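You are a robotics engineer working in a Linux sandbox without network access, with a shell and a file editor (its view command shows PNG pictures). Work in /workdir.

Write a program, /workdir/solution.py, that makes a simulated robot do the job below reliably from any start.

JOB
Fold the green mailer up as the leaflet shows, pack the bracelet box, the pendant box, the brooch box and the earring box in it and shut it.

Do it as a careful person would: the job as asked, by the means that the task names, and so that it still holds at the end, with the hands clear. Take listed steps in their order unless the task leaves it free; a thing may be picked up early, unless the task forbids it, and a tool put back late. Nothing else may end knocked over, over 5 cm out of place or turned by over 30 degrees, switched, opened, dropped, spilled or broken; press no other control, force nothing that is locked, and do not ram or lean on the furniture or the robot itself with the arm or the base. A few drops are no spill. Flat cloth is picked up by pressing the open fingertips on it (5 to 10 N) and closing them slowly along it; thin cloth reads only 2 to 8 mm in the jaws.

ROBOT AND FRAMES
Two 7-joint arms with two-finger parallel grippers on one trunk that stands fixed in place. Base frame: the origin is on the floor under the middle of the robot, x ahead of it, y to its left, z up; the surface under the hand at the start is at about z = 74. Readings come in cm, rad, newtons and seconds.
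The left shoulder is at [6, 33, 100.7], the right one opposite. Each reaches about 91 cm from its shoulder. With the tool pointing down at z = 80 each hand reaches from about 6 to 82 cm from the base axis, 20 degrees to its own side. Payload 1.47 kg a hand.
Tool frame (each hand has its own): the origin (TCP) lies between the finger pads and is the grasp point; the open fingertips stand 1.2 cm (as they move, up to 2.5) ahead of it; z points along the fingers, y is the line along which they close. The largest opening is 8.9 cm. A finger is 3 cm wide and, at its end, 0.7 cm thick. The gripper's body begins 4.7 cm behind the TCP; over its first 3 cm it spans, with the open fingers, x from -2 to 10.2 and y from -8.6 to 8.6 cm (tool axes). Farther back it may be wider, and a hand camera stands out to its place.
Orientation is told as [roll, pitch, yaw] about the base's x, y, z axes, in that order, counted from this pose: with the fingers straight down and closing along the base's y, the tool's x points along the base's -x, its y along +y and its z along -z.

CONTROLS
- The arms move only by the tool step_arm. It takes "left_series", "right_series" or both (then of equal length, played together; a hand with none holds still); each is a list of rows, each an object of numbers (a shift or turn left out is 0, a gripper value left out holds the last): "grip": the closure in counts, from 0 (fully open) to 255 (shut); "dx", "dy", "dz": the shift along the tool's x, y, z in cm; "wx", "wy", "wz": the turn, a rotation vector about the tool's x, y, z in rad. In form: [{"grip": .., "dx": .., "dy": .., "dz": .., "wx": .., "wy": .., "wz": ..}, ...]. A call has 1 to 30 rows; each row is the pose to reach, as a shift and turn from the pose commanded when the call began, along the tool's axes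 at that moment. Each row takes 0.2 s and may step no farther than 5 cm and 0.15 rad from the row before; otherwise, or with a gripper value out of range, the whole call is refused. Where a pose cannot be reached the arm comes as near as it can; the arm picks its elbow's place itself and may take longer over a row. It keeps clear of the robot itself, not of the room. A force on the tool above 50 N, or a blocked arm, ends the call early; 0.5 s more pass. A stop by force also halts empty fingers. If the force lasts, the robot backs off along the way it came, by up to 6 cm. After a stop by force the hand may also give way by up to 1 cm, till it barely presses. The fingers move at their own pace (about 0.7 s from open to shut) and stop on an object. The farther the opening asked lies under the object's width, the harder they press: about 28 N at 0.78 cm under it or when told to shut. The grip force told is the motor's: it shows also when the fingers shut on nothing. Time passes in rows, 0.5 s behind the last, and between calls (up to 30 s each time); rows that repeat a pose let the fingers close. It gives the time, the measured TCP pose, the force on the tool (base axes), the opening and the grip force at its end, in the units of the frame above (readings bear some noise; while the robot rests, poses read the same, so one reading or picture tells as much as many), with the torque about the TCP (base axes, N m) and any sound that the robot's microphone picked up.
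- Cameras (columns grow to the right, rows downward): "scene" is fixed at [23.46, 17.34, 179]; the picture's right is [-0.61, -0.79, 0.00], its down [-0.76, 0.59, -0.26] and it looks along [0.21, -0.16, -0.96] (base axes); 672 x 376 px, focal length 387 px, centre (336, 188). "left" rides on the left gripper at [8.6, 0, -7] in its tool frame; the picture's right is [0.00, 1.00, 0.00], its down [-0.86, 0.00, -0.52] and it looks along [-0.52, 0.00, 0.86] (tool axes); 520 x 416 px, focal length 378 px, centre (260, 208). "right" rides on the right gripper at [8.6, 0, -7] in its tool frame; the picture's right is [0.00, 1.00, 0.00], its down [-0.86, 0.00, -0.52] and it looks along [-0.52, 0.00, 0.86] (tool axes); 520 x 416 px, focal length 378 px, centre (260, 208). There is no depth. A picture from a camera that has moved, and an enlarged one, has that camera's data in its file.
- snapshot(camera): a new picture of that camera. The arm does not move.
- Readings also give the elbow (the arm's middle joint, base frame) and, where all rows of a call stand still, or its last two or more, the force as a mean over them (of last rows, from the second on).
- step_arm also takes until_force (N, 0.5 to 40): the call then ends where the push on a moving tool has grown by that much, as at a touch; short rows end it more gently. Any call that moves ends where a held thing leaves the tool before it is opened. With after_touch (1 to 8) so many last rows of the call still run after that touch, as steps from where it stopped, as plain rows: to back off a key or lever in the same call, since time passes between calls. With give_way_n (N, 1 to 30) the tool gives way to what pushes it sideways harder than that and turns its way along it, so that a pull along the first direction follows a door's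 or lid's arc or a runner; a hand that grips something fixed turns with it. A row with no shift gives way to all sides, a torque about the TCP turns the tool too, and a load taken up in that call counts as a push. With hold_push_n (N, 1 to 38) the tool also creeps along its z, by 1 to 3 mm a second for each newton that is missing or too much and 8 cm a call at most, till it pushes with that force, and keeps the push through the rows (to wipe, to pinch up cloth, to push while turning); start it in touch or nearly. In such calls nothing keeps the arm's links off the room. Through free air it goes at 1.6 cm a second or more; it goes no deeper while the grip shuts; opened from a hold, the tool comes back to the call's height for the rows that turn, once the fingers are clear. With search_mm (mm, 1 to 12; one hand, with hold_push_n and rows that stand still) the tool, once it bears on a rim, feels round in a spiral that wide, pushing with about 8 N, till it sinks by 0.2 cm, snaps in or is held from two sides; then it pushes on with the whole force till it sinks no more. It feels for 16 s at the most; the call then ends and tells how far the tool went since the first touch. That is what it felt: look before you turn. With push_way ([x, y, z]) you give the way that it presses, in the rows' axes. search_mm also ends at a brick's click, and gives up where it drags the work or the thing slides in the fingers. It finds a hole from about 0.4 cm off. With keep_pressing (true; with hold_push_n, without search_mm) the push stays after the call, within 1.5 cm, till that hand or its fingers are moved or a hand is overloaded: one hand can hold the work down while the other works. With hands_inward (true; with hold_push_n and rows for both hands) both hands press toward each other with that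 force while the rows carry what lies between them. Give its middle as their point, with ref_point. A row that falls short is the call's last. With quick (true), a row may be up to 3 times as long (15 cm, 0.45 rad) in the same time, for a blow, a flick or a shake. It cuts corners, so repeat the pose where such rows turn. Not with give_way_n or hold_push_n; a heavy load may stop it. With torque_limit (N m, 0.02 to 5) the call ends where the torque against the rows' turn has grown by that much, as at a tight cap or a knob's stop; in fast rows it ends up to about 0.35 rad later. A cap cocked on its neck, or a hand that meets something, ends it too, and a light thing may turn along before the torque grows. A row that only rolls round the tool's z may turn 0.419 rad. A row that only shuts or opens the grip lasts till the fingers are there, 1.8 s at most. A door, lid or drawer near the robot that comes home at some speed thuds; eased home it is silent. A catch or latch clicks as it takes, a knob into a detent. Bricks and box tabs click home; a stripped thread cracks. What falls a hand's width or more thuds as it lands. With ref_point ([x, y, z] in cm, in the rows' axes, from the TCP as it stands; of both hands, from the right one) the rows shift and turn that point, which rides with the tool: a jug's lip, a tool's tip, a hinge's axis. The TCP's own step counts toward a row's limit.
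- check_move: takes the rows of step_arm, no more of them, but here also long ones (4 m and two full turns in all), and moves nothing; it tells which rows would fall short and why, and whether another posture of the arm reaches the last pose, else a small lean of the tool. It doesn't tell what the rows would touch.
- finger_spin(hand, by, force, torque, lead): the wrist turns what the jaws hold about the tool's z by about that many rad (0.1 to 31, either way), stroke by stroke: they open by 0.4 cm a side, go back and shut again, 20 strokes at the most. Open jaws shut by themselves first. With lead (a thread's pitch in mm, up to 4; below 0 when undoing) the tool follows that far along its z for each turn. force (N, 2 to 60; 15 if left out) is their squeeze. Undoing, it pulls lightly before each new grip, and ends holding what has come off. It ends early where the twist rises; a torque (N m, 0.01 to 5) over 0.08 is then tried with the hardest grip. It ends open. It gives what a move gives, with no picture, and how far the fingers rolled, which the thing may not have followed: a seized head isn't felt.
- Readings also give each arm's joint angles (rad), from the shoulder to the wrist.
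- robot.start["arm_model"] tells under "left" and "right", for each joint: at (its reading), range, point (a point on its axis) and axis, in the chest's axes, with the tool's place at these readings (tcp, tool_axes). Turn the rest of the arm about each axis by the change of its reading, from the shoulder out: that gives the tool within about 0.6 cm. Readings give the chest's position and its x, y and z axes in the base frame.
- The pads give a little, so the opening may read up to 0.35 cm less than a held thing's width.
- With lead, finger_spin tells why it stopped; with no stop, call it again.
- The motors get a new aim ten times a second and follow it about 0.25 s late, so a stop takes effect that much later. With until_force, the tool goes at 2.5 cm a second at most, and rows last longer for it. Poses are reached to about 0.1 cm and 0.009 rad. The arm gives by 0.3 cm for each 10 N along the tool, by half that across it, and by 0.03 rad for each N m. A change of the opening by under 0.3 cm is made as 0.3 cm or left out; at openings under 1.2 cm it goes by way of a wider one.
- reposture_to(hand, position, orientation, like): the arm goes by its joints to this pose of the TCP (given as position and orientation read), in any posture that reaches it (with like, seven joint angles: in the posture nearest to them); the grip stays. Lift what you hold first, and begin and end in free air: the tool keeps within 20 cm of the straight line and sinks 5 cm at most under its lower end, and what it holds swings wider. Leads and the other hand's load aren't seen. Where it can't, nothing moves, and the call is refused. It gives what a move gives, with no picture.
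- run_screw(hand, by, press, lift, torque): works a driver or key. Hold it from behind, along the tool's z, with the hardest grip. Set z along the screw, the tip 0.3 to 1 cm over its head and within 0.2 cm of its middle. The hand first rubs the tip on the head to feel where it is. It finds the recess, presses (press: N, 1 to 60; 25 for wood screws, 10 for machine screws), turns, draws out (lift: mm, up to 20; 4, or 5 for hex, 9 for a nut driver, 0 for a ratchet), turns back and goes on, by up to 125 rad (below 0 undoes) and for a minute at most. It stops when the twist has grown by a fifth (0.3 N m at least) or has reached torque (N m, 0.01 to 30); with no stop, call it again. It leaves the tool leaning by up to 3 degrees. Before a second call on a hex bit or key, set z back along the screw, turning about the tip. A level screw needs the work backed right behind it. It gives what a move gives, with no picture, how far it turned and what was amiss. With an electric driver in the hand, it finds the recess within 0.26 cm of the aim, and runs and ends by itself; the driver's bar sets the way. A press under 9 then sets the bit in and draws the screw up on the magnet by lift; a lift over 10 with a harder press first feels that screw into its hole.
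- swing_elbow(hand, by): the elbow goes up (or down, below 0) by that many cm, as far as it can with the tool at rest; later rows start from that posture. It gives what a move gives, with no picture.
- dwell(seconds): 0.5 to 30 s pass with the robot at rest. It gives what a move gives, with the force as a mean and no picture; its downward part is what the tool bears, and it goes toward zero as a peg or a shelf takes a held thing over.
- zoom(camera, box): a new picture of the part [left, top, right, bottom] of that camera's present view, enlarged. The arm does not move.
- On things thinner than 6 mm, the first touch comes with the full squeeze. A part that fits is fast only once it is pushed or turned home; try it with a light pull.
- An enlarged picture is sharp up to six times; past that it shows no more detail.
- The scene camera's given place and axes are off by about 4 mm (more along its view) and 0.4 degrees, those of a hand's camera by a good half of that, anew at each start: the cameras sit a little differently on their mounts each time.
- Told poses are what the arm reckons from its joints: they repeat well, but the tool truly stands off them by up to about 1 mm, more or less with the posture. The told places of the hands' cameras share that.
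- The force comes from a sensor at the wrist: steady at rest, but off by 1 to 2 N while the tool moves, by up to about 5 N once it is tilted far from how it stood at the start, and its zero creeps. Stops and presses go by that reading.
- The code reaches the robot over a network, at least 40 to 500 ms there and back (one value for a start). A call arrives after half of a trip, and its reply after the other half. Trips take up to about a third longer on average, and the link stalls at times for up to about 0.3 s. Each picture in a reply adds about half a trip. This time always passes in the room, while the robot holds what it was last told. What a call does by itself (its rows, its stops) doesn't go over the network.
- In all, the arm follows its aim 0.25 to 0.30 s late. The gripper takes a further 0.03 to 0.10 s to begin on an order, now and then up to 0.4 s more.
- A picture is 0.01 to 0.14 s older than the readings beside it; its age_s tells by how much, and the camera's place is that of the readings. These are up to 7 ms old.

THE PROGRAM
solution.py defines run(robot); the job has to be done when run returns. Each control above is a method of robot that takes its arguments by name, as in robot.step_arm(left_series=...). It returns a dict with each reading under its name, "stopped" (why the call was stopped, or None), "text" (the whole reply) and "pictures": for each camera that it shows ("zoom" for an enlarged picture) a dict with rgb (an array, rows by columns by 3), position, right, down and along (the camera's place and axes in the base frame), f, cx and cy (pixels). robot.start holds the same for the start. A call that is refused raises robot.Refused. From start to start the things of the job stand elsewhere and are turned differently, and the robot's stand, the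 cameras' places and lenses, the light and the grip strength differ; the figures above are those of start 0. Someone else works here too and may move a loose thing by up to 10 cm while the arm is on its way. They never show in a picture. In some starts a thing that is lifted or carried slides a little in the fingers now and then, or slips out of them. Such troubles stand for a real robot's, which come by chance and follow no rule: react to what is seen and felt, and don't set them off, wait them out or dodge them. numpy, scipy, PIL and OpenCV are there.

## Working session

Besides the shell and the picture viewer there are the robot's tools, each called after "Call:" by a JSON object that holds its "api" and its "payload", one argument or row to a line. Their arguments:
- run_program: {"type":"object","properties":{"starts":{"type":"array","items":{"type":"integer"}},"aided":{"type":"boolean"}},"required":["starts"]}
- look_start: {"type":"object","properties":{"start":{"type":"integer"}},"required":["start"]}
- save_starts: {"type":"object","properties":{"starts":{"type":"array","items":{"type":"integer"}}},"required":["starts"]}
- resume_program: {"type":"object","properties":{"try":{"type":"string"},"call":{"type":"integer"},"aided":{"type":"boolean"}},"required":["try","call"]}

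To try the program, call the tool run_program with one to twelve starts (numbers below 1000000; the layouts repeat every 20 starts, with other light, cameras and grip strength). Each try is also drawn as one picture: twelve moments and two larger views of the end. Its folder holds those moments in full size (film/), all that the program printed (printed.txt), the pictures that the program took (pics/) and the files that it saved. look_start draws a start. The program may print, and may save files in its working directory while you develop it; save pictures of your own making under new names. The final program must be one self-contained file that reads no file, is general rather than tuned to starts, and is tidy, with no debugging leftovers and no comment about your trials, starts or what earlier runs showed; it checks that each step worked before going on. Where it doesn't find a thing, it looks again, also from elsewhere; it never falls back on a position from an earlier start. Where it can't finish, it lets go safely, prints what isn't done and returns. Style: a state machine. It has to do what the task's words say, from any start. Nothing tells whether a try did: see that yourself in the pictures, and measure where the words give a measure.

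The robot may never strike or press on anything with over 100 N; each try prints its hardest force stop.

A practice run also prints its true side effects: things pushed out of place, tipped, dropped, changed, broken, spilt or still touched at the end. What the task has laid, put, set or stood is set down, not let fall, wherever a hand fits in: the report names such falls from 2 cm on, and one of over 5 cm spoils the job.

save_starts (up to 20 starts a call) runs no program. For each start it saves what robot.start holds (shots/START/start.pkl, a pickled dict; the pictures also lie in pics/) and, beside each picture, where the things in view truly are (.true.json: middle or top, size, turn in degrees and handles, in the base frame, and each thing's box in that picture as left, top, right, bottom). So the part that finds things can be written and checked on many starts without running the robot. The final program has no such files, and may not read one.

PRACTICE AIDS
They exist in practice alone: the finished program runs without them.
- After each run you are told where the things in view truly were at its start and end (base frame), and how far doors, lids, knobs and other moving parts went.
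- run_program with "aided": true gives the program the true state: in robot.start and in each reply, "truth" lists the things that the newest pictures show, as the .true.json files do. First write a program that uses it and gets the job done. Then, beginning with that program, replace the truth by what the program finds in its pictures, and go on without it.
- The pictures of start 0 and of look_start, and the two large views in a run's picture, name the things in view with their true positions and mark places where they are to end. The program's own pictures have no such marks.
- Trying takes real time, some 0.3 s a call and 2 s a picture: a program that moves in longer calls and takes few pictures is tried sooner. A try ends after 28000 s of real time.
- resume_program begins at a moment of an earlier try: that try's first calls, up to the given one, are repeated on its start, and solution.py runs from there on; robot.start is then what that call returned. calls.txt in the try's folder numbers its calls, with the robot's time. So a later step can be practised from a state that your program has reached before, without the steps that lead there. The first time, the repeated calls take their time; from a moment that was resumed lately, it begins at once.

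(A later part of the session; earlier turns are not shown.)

View /tmp/a.png

```bash
cd /workdir && wc -l src/*.py && cat src/p6*.py
```

```text
     1 src/arms_saved.py
   128 src/dev.py
    13 src/e1.py
    22 src/e2.py
    41 src/e3.py
    17 src/e4.py
    14 src/e5.py
     8 src/e6.py
     2 src/e7.py
     5 src/e8.py
    23 src/e9.py
   111 src/lib0.py
   460 src/p1_geometry.py
   247 src/p2_rig.py
   367 src/p3_sight.py
   380 src/p4_fold.py
   114 src/p5_lid.py
   230 src/p6_pack.py
   261 src/p7_job.py
     2 src/x_cross.py
    11 src/x_drop.py
    13 src/x_exp.py
  2470 total


# ----------------------------------------------------------------------------- moving the boxes

# Where each box goes in the tray, in the order of packing. The hand only fits near the tray's middle, so the two small
# boxes lie on the long one. Place of the box's underside; turn of the hand in the tray; turns of the hand on the box
# (0: closing across its width); lean of the hand toward its camera; how far the box is shoved toward the back wall.
Slot = collections.namedtuple("Slot", "place turns grips lean shove")
SLOTS = {
    "bracelet box": Slot((-1.3, 0, CARD), (tilted(-5, 0, 90), tilted(-5, 0, -90)), (0, 180), 0, 0),
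    "pendant box": Slot((1.9, 0, CARD), (tilted(),), (90, -90), 22, 2.1),
    "brooch box": Slot((-1.3, -3.15, CARD + Box.height), (tilted(),), (90, -90), 0, 0),
    "earring box": Slot((-1.3, 3.4, CARD + Box.height), (tilted(),), (0, 90, 180, -90), 0, 0),
}
Grasp = collections.namedtuple("Grasp", "hand turn lean")
OVER_TABLE, OVER_WALL = 4.5, 8.5
CROWDING = (-1, 0.3), (0.3, 1.0), (1.0, 3.0)


class Packer:
    """The moves that take the boxes about. They are carried low, and set down by touch."""

    def __init__(self, rig, sight):
        self.rig, self.sight, self.boxes, self.holder = rig, sight, {}, None
        self.crossing = 0  # the side wall that a box has been taken over without being set down yet

    @staticmethod
    def width(box, grasp):
        return box.size[0 if grasp.turn % 180 else 1]

    def on_box(self, box, grasp):
        """The hand as it holds a box: with about half its strength, which the card bears."""
        depth = 0.6 if grasp.lean == 0 else 0.3 + 1.6 * abs(sin(grasp.lean))
        return box.pose((0, 0, depth), rot_z(grasp.turn) @ tilted(-grasp.lean), grip_for(self.width(box, grasp) - 0.2))

    def around_box(self, box, grasp):
        return self.on_box(box, grasp).with_grip(grip_for(self.width(box, grasp) + 2.4))

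    def approach(self, box, grasp):
        """From a pose within easy reach, by way of one that shows the box, down to it."""
        pose = self.around_box(box, grasp)
        hover = pose.moved(pose.axes[:, 2] * -8).with_grip(OPEN)
        reach = (hover.p - self.rig.arms[grasp.hand].points[1]) * (1, 1, 0)
        length = np.linalg.norm(reach)
        return [hover.moved(UP * 5 + reach * (np.clip(length, 34, 56) / length - 1)), hover, pose]

    def crowding(self, box, path, mailer):
        """How much the hand along a path comes near anything but the bare table; 0 is not at all."""
        table, card = self.sight.table, mailer.points()
        others = table.under([other for other in self.boxes.values() if other and other.name != box.name], 0.4)
        fields = (others, 2.2, 3), (table.room(table.free) <= 0.5, 4.0, 3), (table.tall(), 22, 60)
        worst = 0.0
        for pose in in_steps(path, 4, 0.4):
            points = hand_points(pose)
            worst = max(worst, sum(table.at(cells, points[points[:, 2] < TABLE + height]).sum() / many for cells, height, many in fields)
                        + 8 * max(0.0, 0.6 - hand_gap(pose, card[card[:, 2] > TABLE + 1])))
        return worst

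    def choose(self, box, options, path_of, mailer, checked, crowded):
        """The option whose way an arm can go and is crowded within some bounds; only its first poses are checked for that."""
        options = [o for o in options if crowded[0] < self.crowding(box, path_of(o)[1:checked], mailer) <= crowded[1]]
        with contextlib.suppress(Trouble):
            return self.rig.choose(options, lambda o: {o[0].hand: path_of(o)}, 0.2 if crowded[1] < 1 else -0.1)
        return None

    def pick(self, box, grasp):
        """Takes a box after a look at it from close by; gives it as it lay."""
        rig, hand = self.rig, grasp.hand
        high, hover, _ = self.approach(box, grasp)
        self.boxes[box.name] = None
        rig.come(hand, high, 0)
        rig.go(hand, hover, step=2.5)
        seen = self.sight.box_in(box.name, self.sight.views(hand))
        if seen is None:
            raise Trouble(f"the {box.name} is no longer where it was")
        seen = seen.placed(*seen.origin[:2], box.yaw + wrap(seen.yaw - box.yaw, 90 if box.size[0] == box.size[1] else 180))
        if np.linalg.norm(seen.origin - box.origin) > 2 or abs(seen.yaw - box.yaw) > 12:
            self.boxes[box.name] = seen
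            raise Trouble(f"the {box.name} has moved")
        pose = self.around_box(seen, grasp)
        rig.go(hand, pose.moved(pose.axes[:, 2] * -2.5), step=1.5)
        if likeness(seen, self.sight.views(hand)) < 0.6:
            raise Trouble(f"the {box.name} is no longer under the hand")
        if rig.go(hand, pose, step=0.5, until_force=5):
            raise Trouble(f"a finger has met something beside the {box.name}")
        rig.go(hand, pose.with_grip(grip_for(self.width(box, grasp) + 0.6)), self.on_box(seen, grasp))
        self.holder = hand
        self.check_hold(box, grasp)
        return seen

    def check_hold(self, box, grasp):
        if not self.rig.squeezes(grasp.hand) or self.rig.width(grasp.hand) > self.width(box, grasp) + 0.5:
            raise Trouble(f"the {box.name} is not properly in the fingers")

    def lower(self, hand, pose):
        """Lowers the held box to a pose by touch. If it lands on the edge of something, the torque tells which way
        to dodge; if dodging does not help, it may stay on top of another box."""
        rig = self.rig
        for short in (1.2, 1.2, 1.2, Box.height + 0.9):
            free = rig.torque(hand)
            if not rig.go(hand, pose.moved(UP * -0.35), step=0.5, until_force=6) or rig.pose(hand).p[2] < pose.p[2] + short:
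                return
            if not rig.squeezes(hand):
                raise Trouble("the box has slipped out of the fingers")
            dodge = np.cross(rig.torque(hand) - free, UP)
            dodge *= 0.7 / max(np.linalg.norm(dodge), 0.025)
            rig.go(hand, rig.aims[hand].moved(UP * 0.8), rig.aims[hand].moved(UP * 0.8 + dodge), step=0.5)
            pose = pose.moved(dodge)
        raise Trouble("the box meets something on its way down")

    def release(self):
        hand, self.holder = self.holder, None
        self.rig.grip(hand, grip_for(self.rig.width(hand) + 0.9))

    def tip_over(self, box, mailer):
        """Lays a box flat that has come to stand on its edge."""
        def path_of(option):
            return [box.pose((0, y * option[1], box.height + z), rot_z(option[0].turn), SHUT)
                    for y, z in ((-3.5, 4), (-3.5, -1.5), (2.5, 0), (2.5, 4))]
        options = [(Grasp(hand, turn, 0), way) for way in (1, -1) for hand in HANDS for turn in (0, 180)]
        option = self.choose(box, options, path_of, mailer, None, (-1, 1.0))
        self.boxes[box.name] = None
        if option is None:
            raise Trouble(f"no hand can lay the {box.name} flat")
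        hand, path = option[0].hand, path_of(option)
        self.rig.come(hand, path[0], 0)
        self.rig.go(hand, *path, step=0.5, until_force=9)
        self.rig.retire(hand)

    def shifting_path(self, box, grasp, place):
        start, end = (self.on_box(b, grasp) for b in (box, place))
        return [start.moved(UP * OVER_TABLE), end.moved(UP * OVER_TABLE), end.moved(UP * 1.8), end]

    def shift_box(self, box, places, mailer):
        """Lays a box down in the first of some places on the table that a hand can take it to."""
        rig = self.rig
        if box.stands:
            self.tip_over(box, mailer)
            return

        def path_of(option):
            return self.approach(box, option[0]) + self.shifting_path(box, *option)
        turns = [turn for turn in (0, 180, 90, -90) if self.width(box, Grasp(None, turn, 0)) < 7]
        hands = sorted(HANDS, key=lambda hand: -SIDE[hand] * box.origin[1])[:1 if abs(box.origin[1]) > 15 else 2]
        for crowded, leans, place in itertools.product(CROWDING, ((0,), (25, -25)), places):
            options = [(Grasp(*grasp), place) for grasp in itertools.product(hands, turns, leans)]
            option = self.choose(box, options, path_of, mailer, None, crowded)
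            if option:
                break
        else:
            self.boxes[box.name] = None
            raise Trouble(f"no hand can shift the {box.name}")
        grasp, hand = option[0], option[0].hand
        path = self.shifting_path(self.pick(box, grasp), *option)
        rig.go(hand, *path[:3], step=2.0)
        self.check_hold(box, grasp)
        self.lower(hand, path[3])
        self.release()
        rig.shift(hand, UP * 6, step=2.0)
        rig.retire(hand)

    def packing_path(self, box, grasp, turn, mailer):
        """Up from the table, to the tray's side, round to the slot's heading, over the slot and down into it."""
        start, slot = self.on_box(box, grasp), SLOTS[box.name]
        in_tray = mailer.axes @ turn @ rot_z(-grasp.turn) @ box.axes.T
        end = Pose(mailer.world(slot.place) + in_tray @ (start.p - box.origin), in_tray @ start.axes, start.grip)
        end = end.moved(UP * box.size[1] / 2 * np.linalg.norm(in_tray[2, :2]))
        lifted, over = start.moved(UP * OVER_TABLE), Pose((*end.p[:2], start.p[2] + OVER_WALL), end.axes, end.grip)
        beside = (*mailer.world((-2, 24 * SIDE[grasp.hand], 0))[:2], lifted.p[2])
        return [lifted, *[Pose(beside, rot_z(yaw) @ start.axes, start.grip) for yaw in (0, heading(in_tray))], over, end]

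    def slide_in_hand(self, box, grasp):
        """How far the held box, which lay as given, has slid in the fingers."""
        was, now = self.on_box(box, grasp), self.rig.pose(grasp.hand)
        turn = now.axes @ was.axes.T
        due = Box(box.name, now.p + turn @ (box.origin - was.p), heading(turn @ box.axes))
        views = self.sight.views(grasp.hand)
        seen = fit(due, views, shrinks=(8, 4))
        across = unit(now.axes[:, 0] * (1, 1, 0))
        slide = (seen.origin - due.origin) @ across
        if likeness(seen, views) < 0.5 or abs(slide) > 1.6:
            raise Trouble(f"the {box.name} hangs askew in the fingers")
        return across * slide * (abs(slide) > 0.3)

    def packing_option(self, box, mailer, crowded):
        """A grasp and a turn with which a hand can take a box from where it lies to its slot; or None."""
        slot, hand = SLOTS[box.name], HAND[1 if box.origin[1] > mailer.origin[1] else -1]
        options = [(Grasp(hand, grip, slot.lean), turn) for grip in slot.grips for turn in slot.turns if not box.stands]
        return self.choose(box, options, lambda o: self.approach(box, o[0]) + self.packing_path(box, *o, mailer),
                           mailer, -2, (-1, crowded))

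    def make_handy(self, box, spots, mailer):
        """Lays a box down on one of some spots, turned so that it can be packed from there."""
        places = [box.placed(*spot, box.yaw + turn) for spot in spots for turn in (0, 30, -30, 60, -60, 90, -90)]
        handy = list(itertools.islice((place for place in places if self.packing_option(place, mailer, 0.3)), 6))
        self.shift_box(box, handy + places[::7], mailer)

    def pack_box(self, box, option, mailer):
        rig, grasp, hand = self.rig, option[0], option[0].hand
        box = self.pick(box, grasp)
        lifted, arrived, turned, over, end = self.packing_path(box, *option, mailer)
        rig.go(hand, lifted, arrived, turned, step=2.5)
        self.check_hold(box, grasp)
        slide = self.slide_in_hand(box, grasp)
        self.sight.confirm(mailer, hand)
        self.crossing = SIDE[hand]
        rig.go(hand, over.moved(-slide), step=2.5)
        self.check_hold(box, grasp)
        shove = mailer.axes[:, 0] * SLOTS[box.name].shove
        if shove.any():
            self.lower(hand, end.moved(UP * (Box.height + 0.8) - slide))
            rig.shift(hand, shove, step=0.4)
        self.lower(hand, end.moved(shove - slide))
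        self.release()
        self.crossing = 0
        rig.shift(hand, UP * 7, step=1.5)
        rig.retire(hand)

    def put_back(self, mailer):
        """Sets a box that is still in the fingers down on the table."""
        rig, hand = self.rig, self.holder
        rig.sync(hand)
        if rig.squeezes(hand):
            pose = rig.aims[hand]
            x, y, _ = mailer.local(pose.p)
            if abs(y) < 20 and abs(x) < 12:
                lifted = Pose((*pose.p[:2], TABLE + OVER_WALL + 3), pose.axes, pose.grip)
                rig.go(hand, lifted, lifted.moved(mailer.axes[:, 1] * (24 * SIDE[hand] - y)), step=2.0)
            rig.shift(hand, UP * min(0.0, TABLE + 2.3 - rig.aims[hand].p[2]), step=0.5, until_force=6)
        self.release()
```

```bash
cd /workdir && cat src/p1*.py && cat mk.sh && diff -r src src_v7 | head -300
```

```text
import collections
import contextlib
import copy
import enum
import itertools
import math
import re

import cv2
import numpy as np
from scipy import ndimage
from scipy.optimize import least_squares
from scipy.spatial.transform import Rotation

# ----------------------------------------------------------------------------- geometry

HANDS = ("left", "right")
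SIDE = {"left": 1, "right": -1}
HAND = {1: "left", -1: "right"}
TOOL_DOWN = np.diag([-1.0, 1.0, -1.0])
UP = np.array([0.0, 0.0, 1.0])
TABLE = 74.0


def vec(*values):
    return np.array(values, float)


def unit(v):
    return v / np.linalg.norm(v)


def sin(degrees):
    return math.sin(math.radians(degrees))


def cos(degrees):
    return math.cos(math.radians(degrees))


def wrap(degrees, period=360.0):
    return (degrees + period / 2) % period - period / 2


def turn_about(axis, radians):
    x, y, z = axis
    k = np.array([[0, -z, y], [z, 0, -x], [-y, x, 0]])
    return np.eye(3) + math.sin(radians) * k + (1 - math.cos(radians)) * k @ k


def rot_x(degrees):
    return turn_about((1, 0, 0), math.radians(degrees))


def rot_y(degrees):
    return turn_about((0, 1, 0), math.radians(degrees))


def rot_z(degrees):
    return turn_about((0, 0, 1), math.radians(degrees))


def heading(axes):
    return math.degrees(math.atan2(axes[1, 0], axes[0, 0]))


def rotvec(matrix):
    return cv2.Rodrigues(np.ascontiguousarray(matrix))[0].ravel()


def from_rotvec(vector):
    return cv2.Rodrigues(np.asarray(vector, float))[0]


class Pose:
    """A place of the TCP, the tool's axes, and the grip in counts."""

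    def __init__(self, p, axes, grip):
        self.p, self.axes, self.grip = np.asarray(p, float), axes, grip

    def moved(self, shift):
        return Pose(self.p + shift, self.axes, self.grip)

    def with_grip(self, grip):
        return Pose(self.p, self.axes, grip)

    def point(self, local):
        return self.p + self.axes @ local

    def towards(self, other, part):
        turn = from_rotvec(rotvec(self.axes.T @ other.axes) * part)
        return Pose(self.p + (other.p - self.p) * part, self.axes @ turn, other.grip)

    def upright(self):
        """The tool's axes after the least turn that points it straight down."""
        axis = np.cross(self.axes[:, 2], -UP)
        length = np.linalg.norm(axis)
        return self.axes if length < 1e-6 else turn_about(axis / length, math.atan2(length, -self.axes[2, 2])) @ self.axes

    def gap(self, other):
        return np.linalg.norm(other.p - self.p), np.linalg.norm(rotvec(self.axes.T @ other.axes))


def in_steps(path, step, turn):
    """A path of poses with further ones put in between."""
    poses = [path[0]]
    for a, b in zip(path, path[1:]):
        count = max(1, math.ceil(max(np.array(a.gap(b)) / (step, turn))))
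        poses += [a.towards(b, (k + 1) / count) for k in range(count)]
    return poses


# ----------------------------------------------------------------------------- the gripper

OPEN, SHUT = 0, 255
LINK, LINK_OPEN, LINK_SWING = 5.5, math.radians(40.15), 0.85


def link_angle(grip):
    return LINK_OPEN - LINK_SWING * grip / SHUT


def opening(grip):
    return max(0.0, 2 * (0.9 + LINK * math.sin(link_angle(grip))))


def grip_for(width):
    angle = math.asin((min(max(width, 0.0), 8.89) / 2 - 0.9) / LINK)
    return min(SHUT, max(OPEN, (LINK_OPEN - angle) / LINK_SWING * SHUT))


def tip_ahead(grip):
    return LINK * math.cos(link_angle(grip)) - 3.0


def pad_edge(grip, finger):
    """The end of one pad in the tool frame; finger 0 is the middle between the two."""
    return vec(0, finger * opening(grip) / 2, tip_ahead(grip))


def bar(a, b, half_x, half_across):
    """A box from a to b, both (y, z) in the tool frame."""
    a, b = vec(0, *a), vec(0, *b)
    along = unit(b - a)
    axes = np.column_stack([vec(1, 0, 0), np.cross(along, vec(1, 0, 0)), along])
    return (a + b) / 2, axes, vec(half_x, half_across, np.linalg.norm(b - a) / 2)


class HandShape:
    """The gripper, its camera and the arm's last link as boxes in the tool frame."""

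    _made = {}

    @classmethod
    def at(cls, grip):
        key = int(round(grip / 5))
        if key not in cls._made:
            cls._made[key] = cls(key * 5)
        return cls._made[key]

    def __init__(self, grip):
        pad, tip, swing = opening(grip) / 2, tip_ahead(grip), link_angle(grip) + 0.454
        knee = 3.5 + 4.9 * math.sin(swing), -9.1 + 4.9 * math.cos(swing)
        fingers, rest = [], []
        for s in (1, -1):
            fingers += [bar((s * (pad + 0.35), tip - 4), (s * (pad + 0.35), tip), 1.6, 0.35),
                        bar((s * (pad + 1.0), tip - 4.6), (s * (pad + 1.0), tip - 0.8), 0.8, 0.3)]
            rest += [bar((s * (pad + 0.7), tip - 4.2), (s * (pad + 2.9), tip - 6.4), 1.5, 0.65),
                     bar((s * 2.0, -7.6), (s * (pad + 1.3), tip - 4.3), 1.5, 0.7),
                     bar((s * (pad + 2.6), tip - 6.1), (s * knee[0], knee[1]), 0.8, 0.7),
                     bar((s * 3.5, -9.1), (s * (knee[0] + 0.3), knee[1] + 0.2), 0.8, 0.8)]
        rest += [bar((0, -7.5), (0, -4.7), 2.4, 5.0), bar((0, -11), (0, -7.5), 3.1, 5.0),
                 (vec(-4.4, 0, -9.7), np.eye(3), vec(1.2, 1.6, 1.9)),
                 (vec(9.4, 0, -8.3), rot_y(-31), vec(1.6, 1.6, 1.6)),
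                 (vec(6.0, 0, -11.3), rot_y(-31), vec(3.5, 0.7, 0.7))]
        for angle in (0, 45):
            rest += [(vec(0, 0, -13.5), rot_z(angle), vec(3.4, 3.4, 2.5)),
                     (vec(0, 0, -22.5), rot_z(angle), vec(3.5, 3.5, 6.5))]
        boxes = fingers + rest
        self.fingers = len(fingers)
        self.centres, self.axes, self.halves = (np.array(part) for part in zip(*boxes))
        signs = np.array(list(itertools.product((-1, 1), repeat=3)))
        self.corners = np.array([centre + signs * half @ axes.T for centre, axes, half in boxes])
        self.outline = []
        for centre, axes, half in boxes:
            ticks = [np.linspace(-h, h, int(h / 1.1) + 2) for h in half]
            grid = np.stack(np.meshgrid(*ticks), -1).reshape(-1, 3)
            self.outline.append(centre + grid[(np.abs(grid) > half - 1e-6).any(1)] @ axes.T)
        self.finger_points = np.vstack(self.outline[:self.fingers])
        self.body_points = np.vstack(self.outline[self.fingers:])
        self.points = np.vstack(self.outline)

    def distances(self, local):
        """How far each point lies from each box (rows: boxes)."""
        over = np.abs((local[None] - self.centres[:, None]) @ self.axes) - self.halves[:, None]
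        return np.linalg.norm(np.maximum(over, 0), axis=2) + np.minimum(over.max(2), 0)


def hand_gap(pose, points, fingers=True):
    """The least distance between a hand and some points."""
    shape = HandShape.at(pose.grip)
    local = (points - pose.p) @ pose.axes
    local = local[(np.abs(local[:, 1]) < 13) & (local[:, 0] > -9) & (local[:, 0] < 16) & (local[:, 2] < 7)]
    if not len(local):
        return 4.0
    return min(4.0, shape.distances(local)[0 if fingers else shape.fingers:].min())


def hand_points(pose, fingers=True):
    shape = HandShape.at(pose.grip)
    return pose.p + (shape.points if fingers else shape.body_points) @ pose.axes.T


# ----------------------------------------------------------------------------- the arms

class ArmModel:
    """Kinematics of one arm, from the joint axes that the robot tells."""

    def __init__(self, side, told, chest, chest_axes):
        turn = np.array(chest_axes, float).T
        self.side, self.home = side, np.array(told["at"])
        self.low, self.high = np.array(told["range"]).T
        self.points = np.array(told["point"]) @ turn.T + chest
        self.axes = np.array([unit(turn @ a) for a in told["axis"]])
        self.tcp = turn @ told["tcp"] + chest
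        self.tool = Rotation.from_matrix(turn @ np.array(told["tool_axes"]).T).as_matrix()
        self.skews = np.array([[[0, -z, y], [z, 0, -x], [-y, x, 0]] for x, y, z in self.axes])
        self.squares = self.skews @ self.skews

    def forward(self, joints):
        """The TCP, the tool's axes, and each joint's point and axis."""
        change = (joints - self.home)[:, None, None]
        turns = np.eye(3) + np.sin(change) * self.skews + (1 - np.cos(change)) * self.squares
        turn, shift = np.eye(3), np.zeros(3)
        points, axes = np.empty((7, 3)), np.empty((7, 3))
        for i in range(7):
            points[i], axes[i] = turn @ self.points[i] + shift, turn @ self.axes[i]
            turn = turn @ turns[i]
            shift = points[i] - turn @ self.points[i]
        return turn @ self.tcp + shift, turn @ self.tool, points, axes

    def seeds(self, pose, joints):
        """Postures to start a search from: the arm swung toward the pose, the wrist rolled either way."""
        joints = joints.copy()
        there, here = pose.point(vec(0, 0, -25)) - self.points[1], self.forward(joints)[0] - self.points[1]
        joints[0] += (math.atan2(there[1], there[0]) - math.atan2(here[1], here[0])) * self.axes[0, 2]
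        _, tool, _, axes = self.forward(joints)
        turn = tool.T @ pose.axes
        roll = joints[6] + math.atan2(turn[1, 0] - turn[0, 1], turn[0, 0] + turn[1, 1]) * (axes[6] @ tool[:, 2])
        rolls = [r for r in roll + 2 * math.pi * np.arange(-1, 2) if abs(r) < 3.9]
        return [np.append(joints[:6], np.clip(r, self.low[6] + 0.1, self.high[6] - 0.1)) for r in rolls]

    def solve(self, pose, joints, rounds=25):
        """The joint angles near the given ones that reach a pose, or None."""
        joints = np.array(joints, float)
        for _ in range(rounds):
            tcp, tool, points, axes = self.forward(joints)
            miss = np.concatenate([(pose.p - tcp) / 25, rotvec(pose.axes @ tool.T)])
            if np.abs(miss).max() < 2e-3:
                return joints
            jacobian = np.vstack([np.cross(axes, tcp - points).T / 25, axes.T])
            stuck = (joints <= self.low + 0.061) | (joints >= self.high - 0.061)
            jacobian[:, stuck & (np.sign(jacobian.T @ miss) == np.sign(joints - (self.low + self.high) / 2))] = 0
            step = jacobian.T @ np.linalg.solve(jacobian @ jacobian.T + 1e-3 * np.eye(6), miss)
            joints = np.clip(joints + step * min(1.0, 0.5 / np.abs(step).max(initial=1e-9)),
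                             self.low + 0.06, self.high - 0.06)
        return None

    def swivels(self, pose, joints, steps=7):
        """The postures that reach the same pose with the elbow swung to either side."""
        found = [joints]
        for way in (1, -1):
            now, last = joints, None
            for _ in range(steps):
                tcp, _, points, axes = self.forward(now)
                idle = np.linalg.svd(np.vstack([np.cross(axes, tcp - points).T / 25, axes.T]))[2][-1]
                last = idle * (way if last is None else np.sign(idle @ last))
                now = self.solve(pose, np.clip(now + 0.4 * last, self.low, self.high))
                if now is None:
                    break
                found.append(now)
        return found

    def follow(self, poses, joints):
        """The joint angles along poses, as the robot would pick them; or None."""
        found = []
        for pose in poses:
            joints = self.solve(pose, joints)
            if joints is None:
                return None
            found.append(joints)
        return np.array(found)

    def balls(self, joints):
        """Centres of spheres (see BALL_RADII) that cover the arm from its foot on, then the hand."""
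        tcp, tool, points, axes = self.forward(joints)
        _, shoulder, upper, elbow, _, wrist, _ = points
        _, shoulder_out, down, elbow_out, back, wrist_out, _ = axes * self.side
        return np.vstack([
            shoulder - UP * 22, shoulder - UP * 11, shoulder, shoulder - shoulder_out * 7.5, (shoulder + upper) / 2 - shoulder_out * 3,
            upper + down * 4, elbow - elbow_out * 2, elbow + elbow_out * 3.5, elbow + elbow_out * 8, wrist + back * 29 + elbow_out * 6.5,
            wrist + back * 26, wrist + back * 18, wrist + back * 12 + wrist_out * 3, wrist + back * 6 + wrist_out * 6,
            wrist - wrist_out * 2.5, wrist + wrist_out * 4.5, tcp - tool[:, 2] * 25, tcp - tool[:, 2] * 17,
            tcp + HAND_BALLS @ tool.T])


HAND_BALLS = np.array([(9.4, 0, -8.5), (5, 0, -11), (0, 0, -10), (0, 5.5, -6.5), (0, -5.5, -6.5)])
BALL_RADII = vec(6.5, 6.5, 6.5, 5, 6.5, 5.5, 5, 5, 4.3, 4.5, 5, 5, 4, 3.5, 4.5, 4.8, 5, 4.2, 3.5, 2.5, 5, 3, 3)
AT_SHOULDER, AT_ELBOW, FROM_WRIST, ARM_BALLS = slice(0, 5), slice(5, 10), slice(14, None), 18


# ----------------------------------------------------------------------------- the mailer

CARD = 0.3
WALL_X, WALL_Y, WALL_H = 5.65, 9.83, 5.9
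LID, LID_HINGE = 10.96, 6.04


def mirrored(half):
    return half + [(x, -y) for x, y in reversed(half)]


def blank_panels():
    """Each panel's parent, a point of its crease, the crease's axis and its outline when flat."""
    notch = [(-10.49 - 1.08 * (1 - cos(a)), 1.08 * sin(a)) for a in (15, 45, 70, 90)]
    ear = [(5.95, 9.49), (5.95, 14.2), (6.4, 14.72), (9.7, 14.72), (11.1, 12.2), (11.3, 9.49)]
    wing = [(11.8, 8.72), (11.95, 9.6), (12.3, 10.3), (12.95, 11.2), (14.0, 12.2), (16.45, 13.72),
            (20.05, 13.72), (21.95, 8.72)]
    tuck = [(22.5, 8.24)] + [(25.57 + 2.3 * sin(a), 5.94 + 2.3 * cos(a)) for a in (0, 22, 45, 68, 90)]
    panels = {
        "base": (None, (WALL_X, 0), (0, 1), mirrored([(-WALL_X, WALL_Y), (WALL_X, WALL_Y)])),
        "front": ("base", (-WALL_X, 0), (0, 1), mirrored(notch + [(-11.57, 9.55), (-WALL_X, 9.55)])),
        "back": ("base", (WALL_X, 0), (0, -1), mirrored([(WALL_X, 9.55), (11.54, 9.55)])),
        "lid": ("back", (11.54, 0), (0, -1), mirrored([(11.54, 8.77), (22.5, 8.77)])),
        "tuck": ("lid", (22.5, 0), (0, -1), mirrored(tuck)),
    }
    for s in (1, -1):
        for name, parent, crease, outline in (
                ("front ear", "front", 9.49, [(-x, y) for x, y in ear]),
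                ("back ear", "back", 9.49, ear),
                ("wing", "lid", 8.72, wing),
                ("outer", "base", WALL_Y, [(-5.8, WALL_Y), (-5.8, 15.73), (5.8, 15.73), (5.8, WALL_Y)]),
                ("top", ("outer", s), 15.73, [(-5.35, 15.73), (-5.35, 16.4), (5.35, 16.4), (5.35, 15.73)]),
                ("inner", ("top", s), 16.4, [(-5.33, 16.4), (-5.07, 22.1), (5.07, 22.1), (5.33, 16.4)])):
            panels[name, s] = (parent, (0, s * crease), (s, 0), [(x, s * y) for x, y in outline])
    return panels


PANELS = blank_panels()
EARS = [(ear, side) for side in (1, -1) for ear in ("front ear", "back ear")]


def panel_grid(outline, pitch=0.9):
    """Points all over a flat panel, its rim included."""
    rim = np.array(outline, float)
    points = [a + (b - a) * t for a, b in zip(rim, np.roll(rim, -1, 0))
              for t in np.arange(0, 1, pitch / max(np.linalg.norm(b - a), pitch))]
    contour = rim.astype(np.float32)
    points += [(x, y) for x in np.arange(rim[:, 0].min(), rim[:, 0].max(), 1.3 * pitch)
               for y in np.arange(rim[:, 1].min(), rim[:, 1].max(), 1.3 * pitch)
               if cv2.pointPolygonTest(contour, (x, y), True) > 0.3]
    return np.column_stack([np.array(points), np.zeros(len(points))])


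PANEL_GRIDS = {name: panel_grid(panel[3]) for name, panel in PANELS.items()}


class Thing:
    """Something that lies level, with a frame of its own."""

    def __init__(self, name, origin, yaw, folds):
        self.name, self.origin, self.yaw, self.axes, self.folds = name, vec(*origin), yaw, rot_z(yaw), folds

    def placed(self, x, y, yaw, folds=()):
        other = copy.copy(self)
        Thing.__init__(other, self.name, (x, y, self.origin[2]), yaw, {**self.folds, **dict(folds)})
        return other

    def shifted(self, x, y):
        return self.placed(*self.world((x, y, 0))[:2], self.yaw)

    def towards(self, other, part):
        x, y, _ = self.origin + (other.origin - self.origin) * part
        return self.placed(x, y, self.yaw + (other.yaw - self.yaw) * part)

    def world(self, local):
        return self.origin + np.asarray(local, float) @ self.axes.T

    def local(self, world):
        return (np.asarray(world, float) - self.origin) @ self.axes

    def block(self, size, height):
        """The top and the sides of a block that stands on the origin."""
        low, high = (self.world([(*size / 2 * corner, z) for corner in ((1, 1), (-1, 1), (-1, -1), (1, -1))]) for z in (0, height))
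        return [(rim, np.zeros(3)) for rim in (high, *[np.array([low[i - 1], low[i], high[i], high[i - 1]]) for i in range(4)])]

    def pose(self, place, turn, grip, feature=None):
        """The hand, turned from straight down, with a point of it (its tip) at a place in this frame."""
        axes = self.axes @ turn @ TOOL_DOWN
        return Pose(self.world(place) - axes @ (pad_edge(grip, 0) if feature is None else feature), axes, grip)


class Mailer(Thing):
    """Where the mailer lies and how far each crease is folded (degrees).

    Its own frame: x from the base's middle toward the lid, y to the left, z up from the table.
    """

    height = CARD

    def __init__(self, x, y, yaw):
        super().__init__("mailer", (x, y, TABLE), yaw, dict.fromkeys(PANELS, 0.0))

    def folded(self, folds):
        return self.placed(*self.origin[:2], self.yaw, folds)

    def placing(self, name):
        """Turn and shift that take a panel's flat coordinates (z from mid-card) to the mailer's frame."""
        parent, point, axis, _ = PANELS[name]
        turn, shift = self.placing(parent) if parent else (np.eye(3), UP * CARD / 2)
        own, point = turn_about((*axis, 0), math.radians(self.folds[name])), vec(*point, 0)
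        return turn @ own, shift + turn @ (point - own @ point)

    def on(self, name, flat):
        turn, shift = self.placing(name)
        return np.asarray(flat, float) @ turn.T + shift

    def points(self, without=()):
        return self.world(np.vstack([self.on(n, PANEL_GRIDS[n]) for n in PANELS if n not in without]))

    def sheets(self):
        """The rim of each panel, with half its thickness as a vector."""
        sheets = []
        for name, (_, _, _, outline) in PANELS.items():
            turn, shift = self.placing(name)
            rim = self.world(np.array(outline) @ turn[:, :2].T + shift)
            sheets.append((rim, self.axes @ turn[:, 2] * CARD / 2))
        return sheets


BOX_SIZES = {"bracelet box": (11.0, 4.0), "pendant box": (6.2, 4.4), "brooch box": (5.2, 4.2), "earring box": (4.4, 4.4)}


class Box(Thing):
    """A jewellery box; its origin is the middle of its underside and its x runs along its length."""

    height, stands = 1.7, False

    def __init__(self, name, origin=(0, 0, TABLE), yaw=0.0):
        super().__init__(name, origin, yaw, {})
        self.size = vec(*BOX_SIZES[name])

    def on_edge(self, edge):
        """The box as it stands on a long (0) or a short (1) edge."""
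        other = copy.copy(self)
        other.size, other.height, other.stands = vec(self.size[edge], self.height), self.size[1 - edge], True
        return other

    def sheets(self):
        return self.block(self.size, self.height)
#!/bin/bash
# ./mk.sh [final] | ./mk.sh [stop=STATE] [resume=RUN:CALL] [keep]
cd /workdir; cat src/p[1-7]_*.py > solution.py
if [ "$1" != final ]; then cat src/dev.py >> solution.py
python3 - "$@" <<'P' >> solution.py
import sys,pickle,glob,base64,zlib
for a in sys.argv[1:]:
    k,_,v=a.partition('=')
    if k=='stop': print('STOP_AT=%r'%v)
    if k=='keep': print('KEEP=True')
    if k=='add': print(open(v).read())
    if k=='resume':
        r,n=v.split(':'); s=pickle.load(open(glob.glob('runs/%s*/states.pkl'%r)[0],'rb'))[int(n)]
        print('RESUME=pickle.loads(zlib.decompress(base64.b64decode(%r)))'%base64.b64encode(zlib.compress(pickle.dumps(s))).decode())
P
fi
python3 -c "import ast;ast.parse(open('solution.py').read())"; python3 -m pyflakes solution.py 2>/dev/null | head
diff -r src/p1_geometry.py src_v7/p1_geometry.py
63,66d62
< def heading(axes):
<     return math.degrees(math.atan2(axes[1, 0], axes[0, 0]))
< 
< 
diff -r src/p3_sight.py src_v7/p3_sight.py
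328c328
<         """A box as it lies flat or, if that looks clearly better, stands on one of some edges; or None."""
---
>         """A box as it lies flat or stands on one of some edges; or None."""
331c331
<         return min(boxes, key=lambda box: misfit_of(box, views) + 20 * box.stands, default=None)
---
>         return min(boxes, key=lambda box: misfit_of(box, views), default=None)
334c334
<         """Looks for a box from where the hands are, then from elsewhere; seen aslant, a flat box may seem to stand."""
---
>         """Looks for a box from where the hands are, then from elsewhere."""
338c338
<             if box is None or box.stands:
---
>             if box is None or box.stands and len(views) < 5:
diff -r src/p6_pack.py src_v7/p6_pack.py
5,7c5,8
< # Where each box goes in the tray, in the order of packing. The hand only fits near the tray's middle, so the two small
< # boxes lie on the long one. Place of the box's underside; turn of the hand in the tray; turns of the hand on the box
< # (0: closing across its width); lean of the hand toward its camera; how far the box is shoved toward the back wall.
---
> # Where each box goes in the tray, in the order of packing: the hand only fits near the tray's middle, and its fingers
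> # can close from front to back only above the floor. Place of the box's underside; turn of the hand in the tray;
> # turns of the hand on the box (0: closing across its width); lean of the hand toward its camera; how far the box is
> # then shoved toward the back wall.
10d10
<     "bracelet box": Slot((-1.3, 0, CARD), (tilted(-5, 0, 90), tilted(-5, 0, -90)), (0, 180), 0, 0),
12,13c12,14
<     "brooch box": Slot((-1.3, -3.15, CARD + Box.height), (tilted(),), (90, -90), 0, 0),
<     "earring box": Slot((-1.3, 3.4, CARD + Box.height), (tilted(),), (0, 90, 180, -90), 0, 0),
---
>     "earring box": Slot((-1.9, 3.4, CARD), (tilted(),), (0, 90, 180, -90), 0, 0),
>     "brooch box": Slot((-1.9, -3.15, CARD), (tilted(),), (90, -90), 0, 0),
>     "bracelet box": Slot((-1.0, 0, CARD + Box.height), (tilted(-10, 0, 90), tilted(-10, 0, -90)), (0, 180), 0, 0),
163c164
<         """Up from the table, to the tray's side, round to the slot's heading, over the slot and down into it."""
---
>         """Up from the table, to the tray's side, round to the slot's turn, over the slot and down into it."""
167c168
<         end = end.moved(UP * box.size[1] / 2 * np.linalg.norm(in_tray[2, :2]))
---
>         end = end.moved(UP * box.size[1] / 2 * math.sqrt(max(0.0, 1 - in_tray[2, 2] ** 2)))
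169,170c170,171
<         beside = (*mailer.world((-2, 24 * SIDE[grasp.hand], 0))[:2], lifted.p[2])
<         return [lifted, *[Pose(beside, rot_z(yaw) @ start.axes, start.grip) for yaw in (0, heading(in_tray))], over, end]
---
>         x, y, _ = mailer.world((-2, 24 * SIDE[grasp.hand], 0))
>         return [lifted, *[Pose((x, y, pose.p[2]), pose.axes, pose.grip) for pose in (lifted, over)], over, end]
176c177,178
<         due = Box(box.name, now.p + turn @ (box.origin - was.p), heading(turn @ box.axes))
---
>         heading = turn @ box.axes[:, 0]
>         due = Box(box.name, now.p + turn @ (box.origin - was.p), math.degrees(math.atan2(heading[1], heading[0])))
209,213c211,215
<         shove = mailer.axes[:, 0] * SLOTS[box.name].shove
<         if shove.any():
<             self.lower(hand, end.moved(UP * (Box.height + 0.8) - slide))
<             rig.shift(hand, shove, step=0.4)
<         self.lower(hand, end.moved(shove - slide))
---
>         self.lower(hand, end.moved(-slide))
>         if SLOTS[box.name].shove:
>             pose, shove = rig.pose(hand).with_grip(end.grip), mailer.axes[:, 0] * SLOTS[box.name].shove
>             rig.go(hand, pose.moved(UP * 0.4), pose.moved(UP * 0.4 + shove), step=0.4)
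>             self.lower(hand, pose.moved(shove))
Only in src: x_exp.py
```

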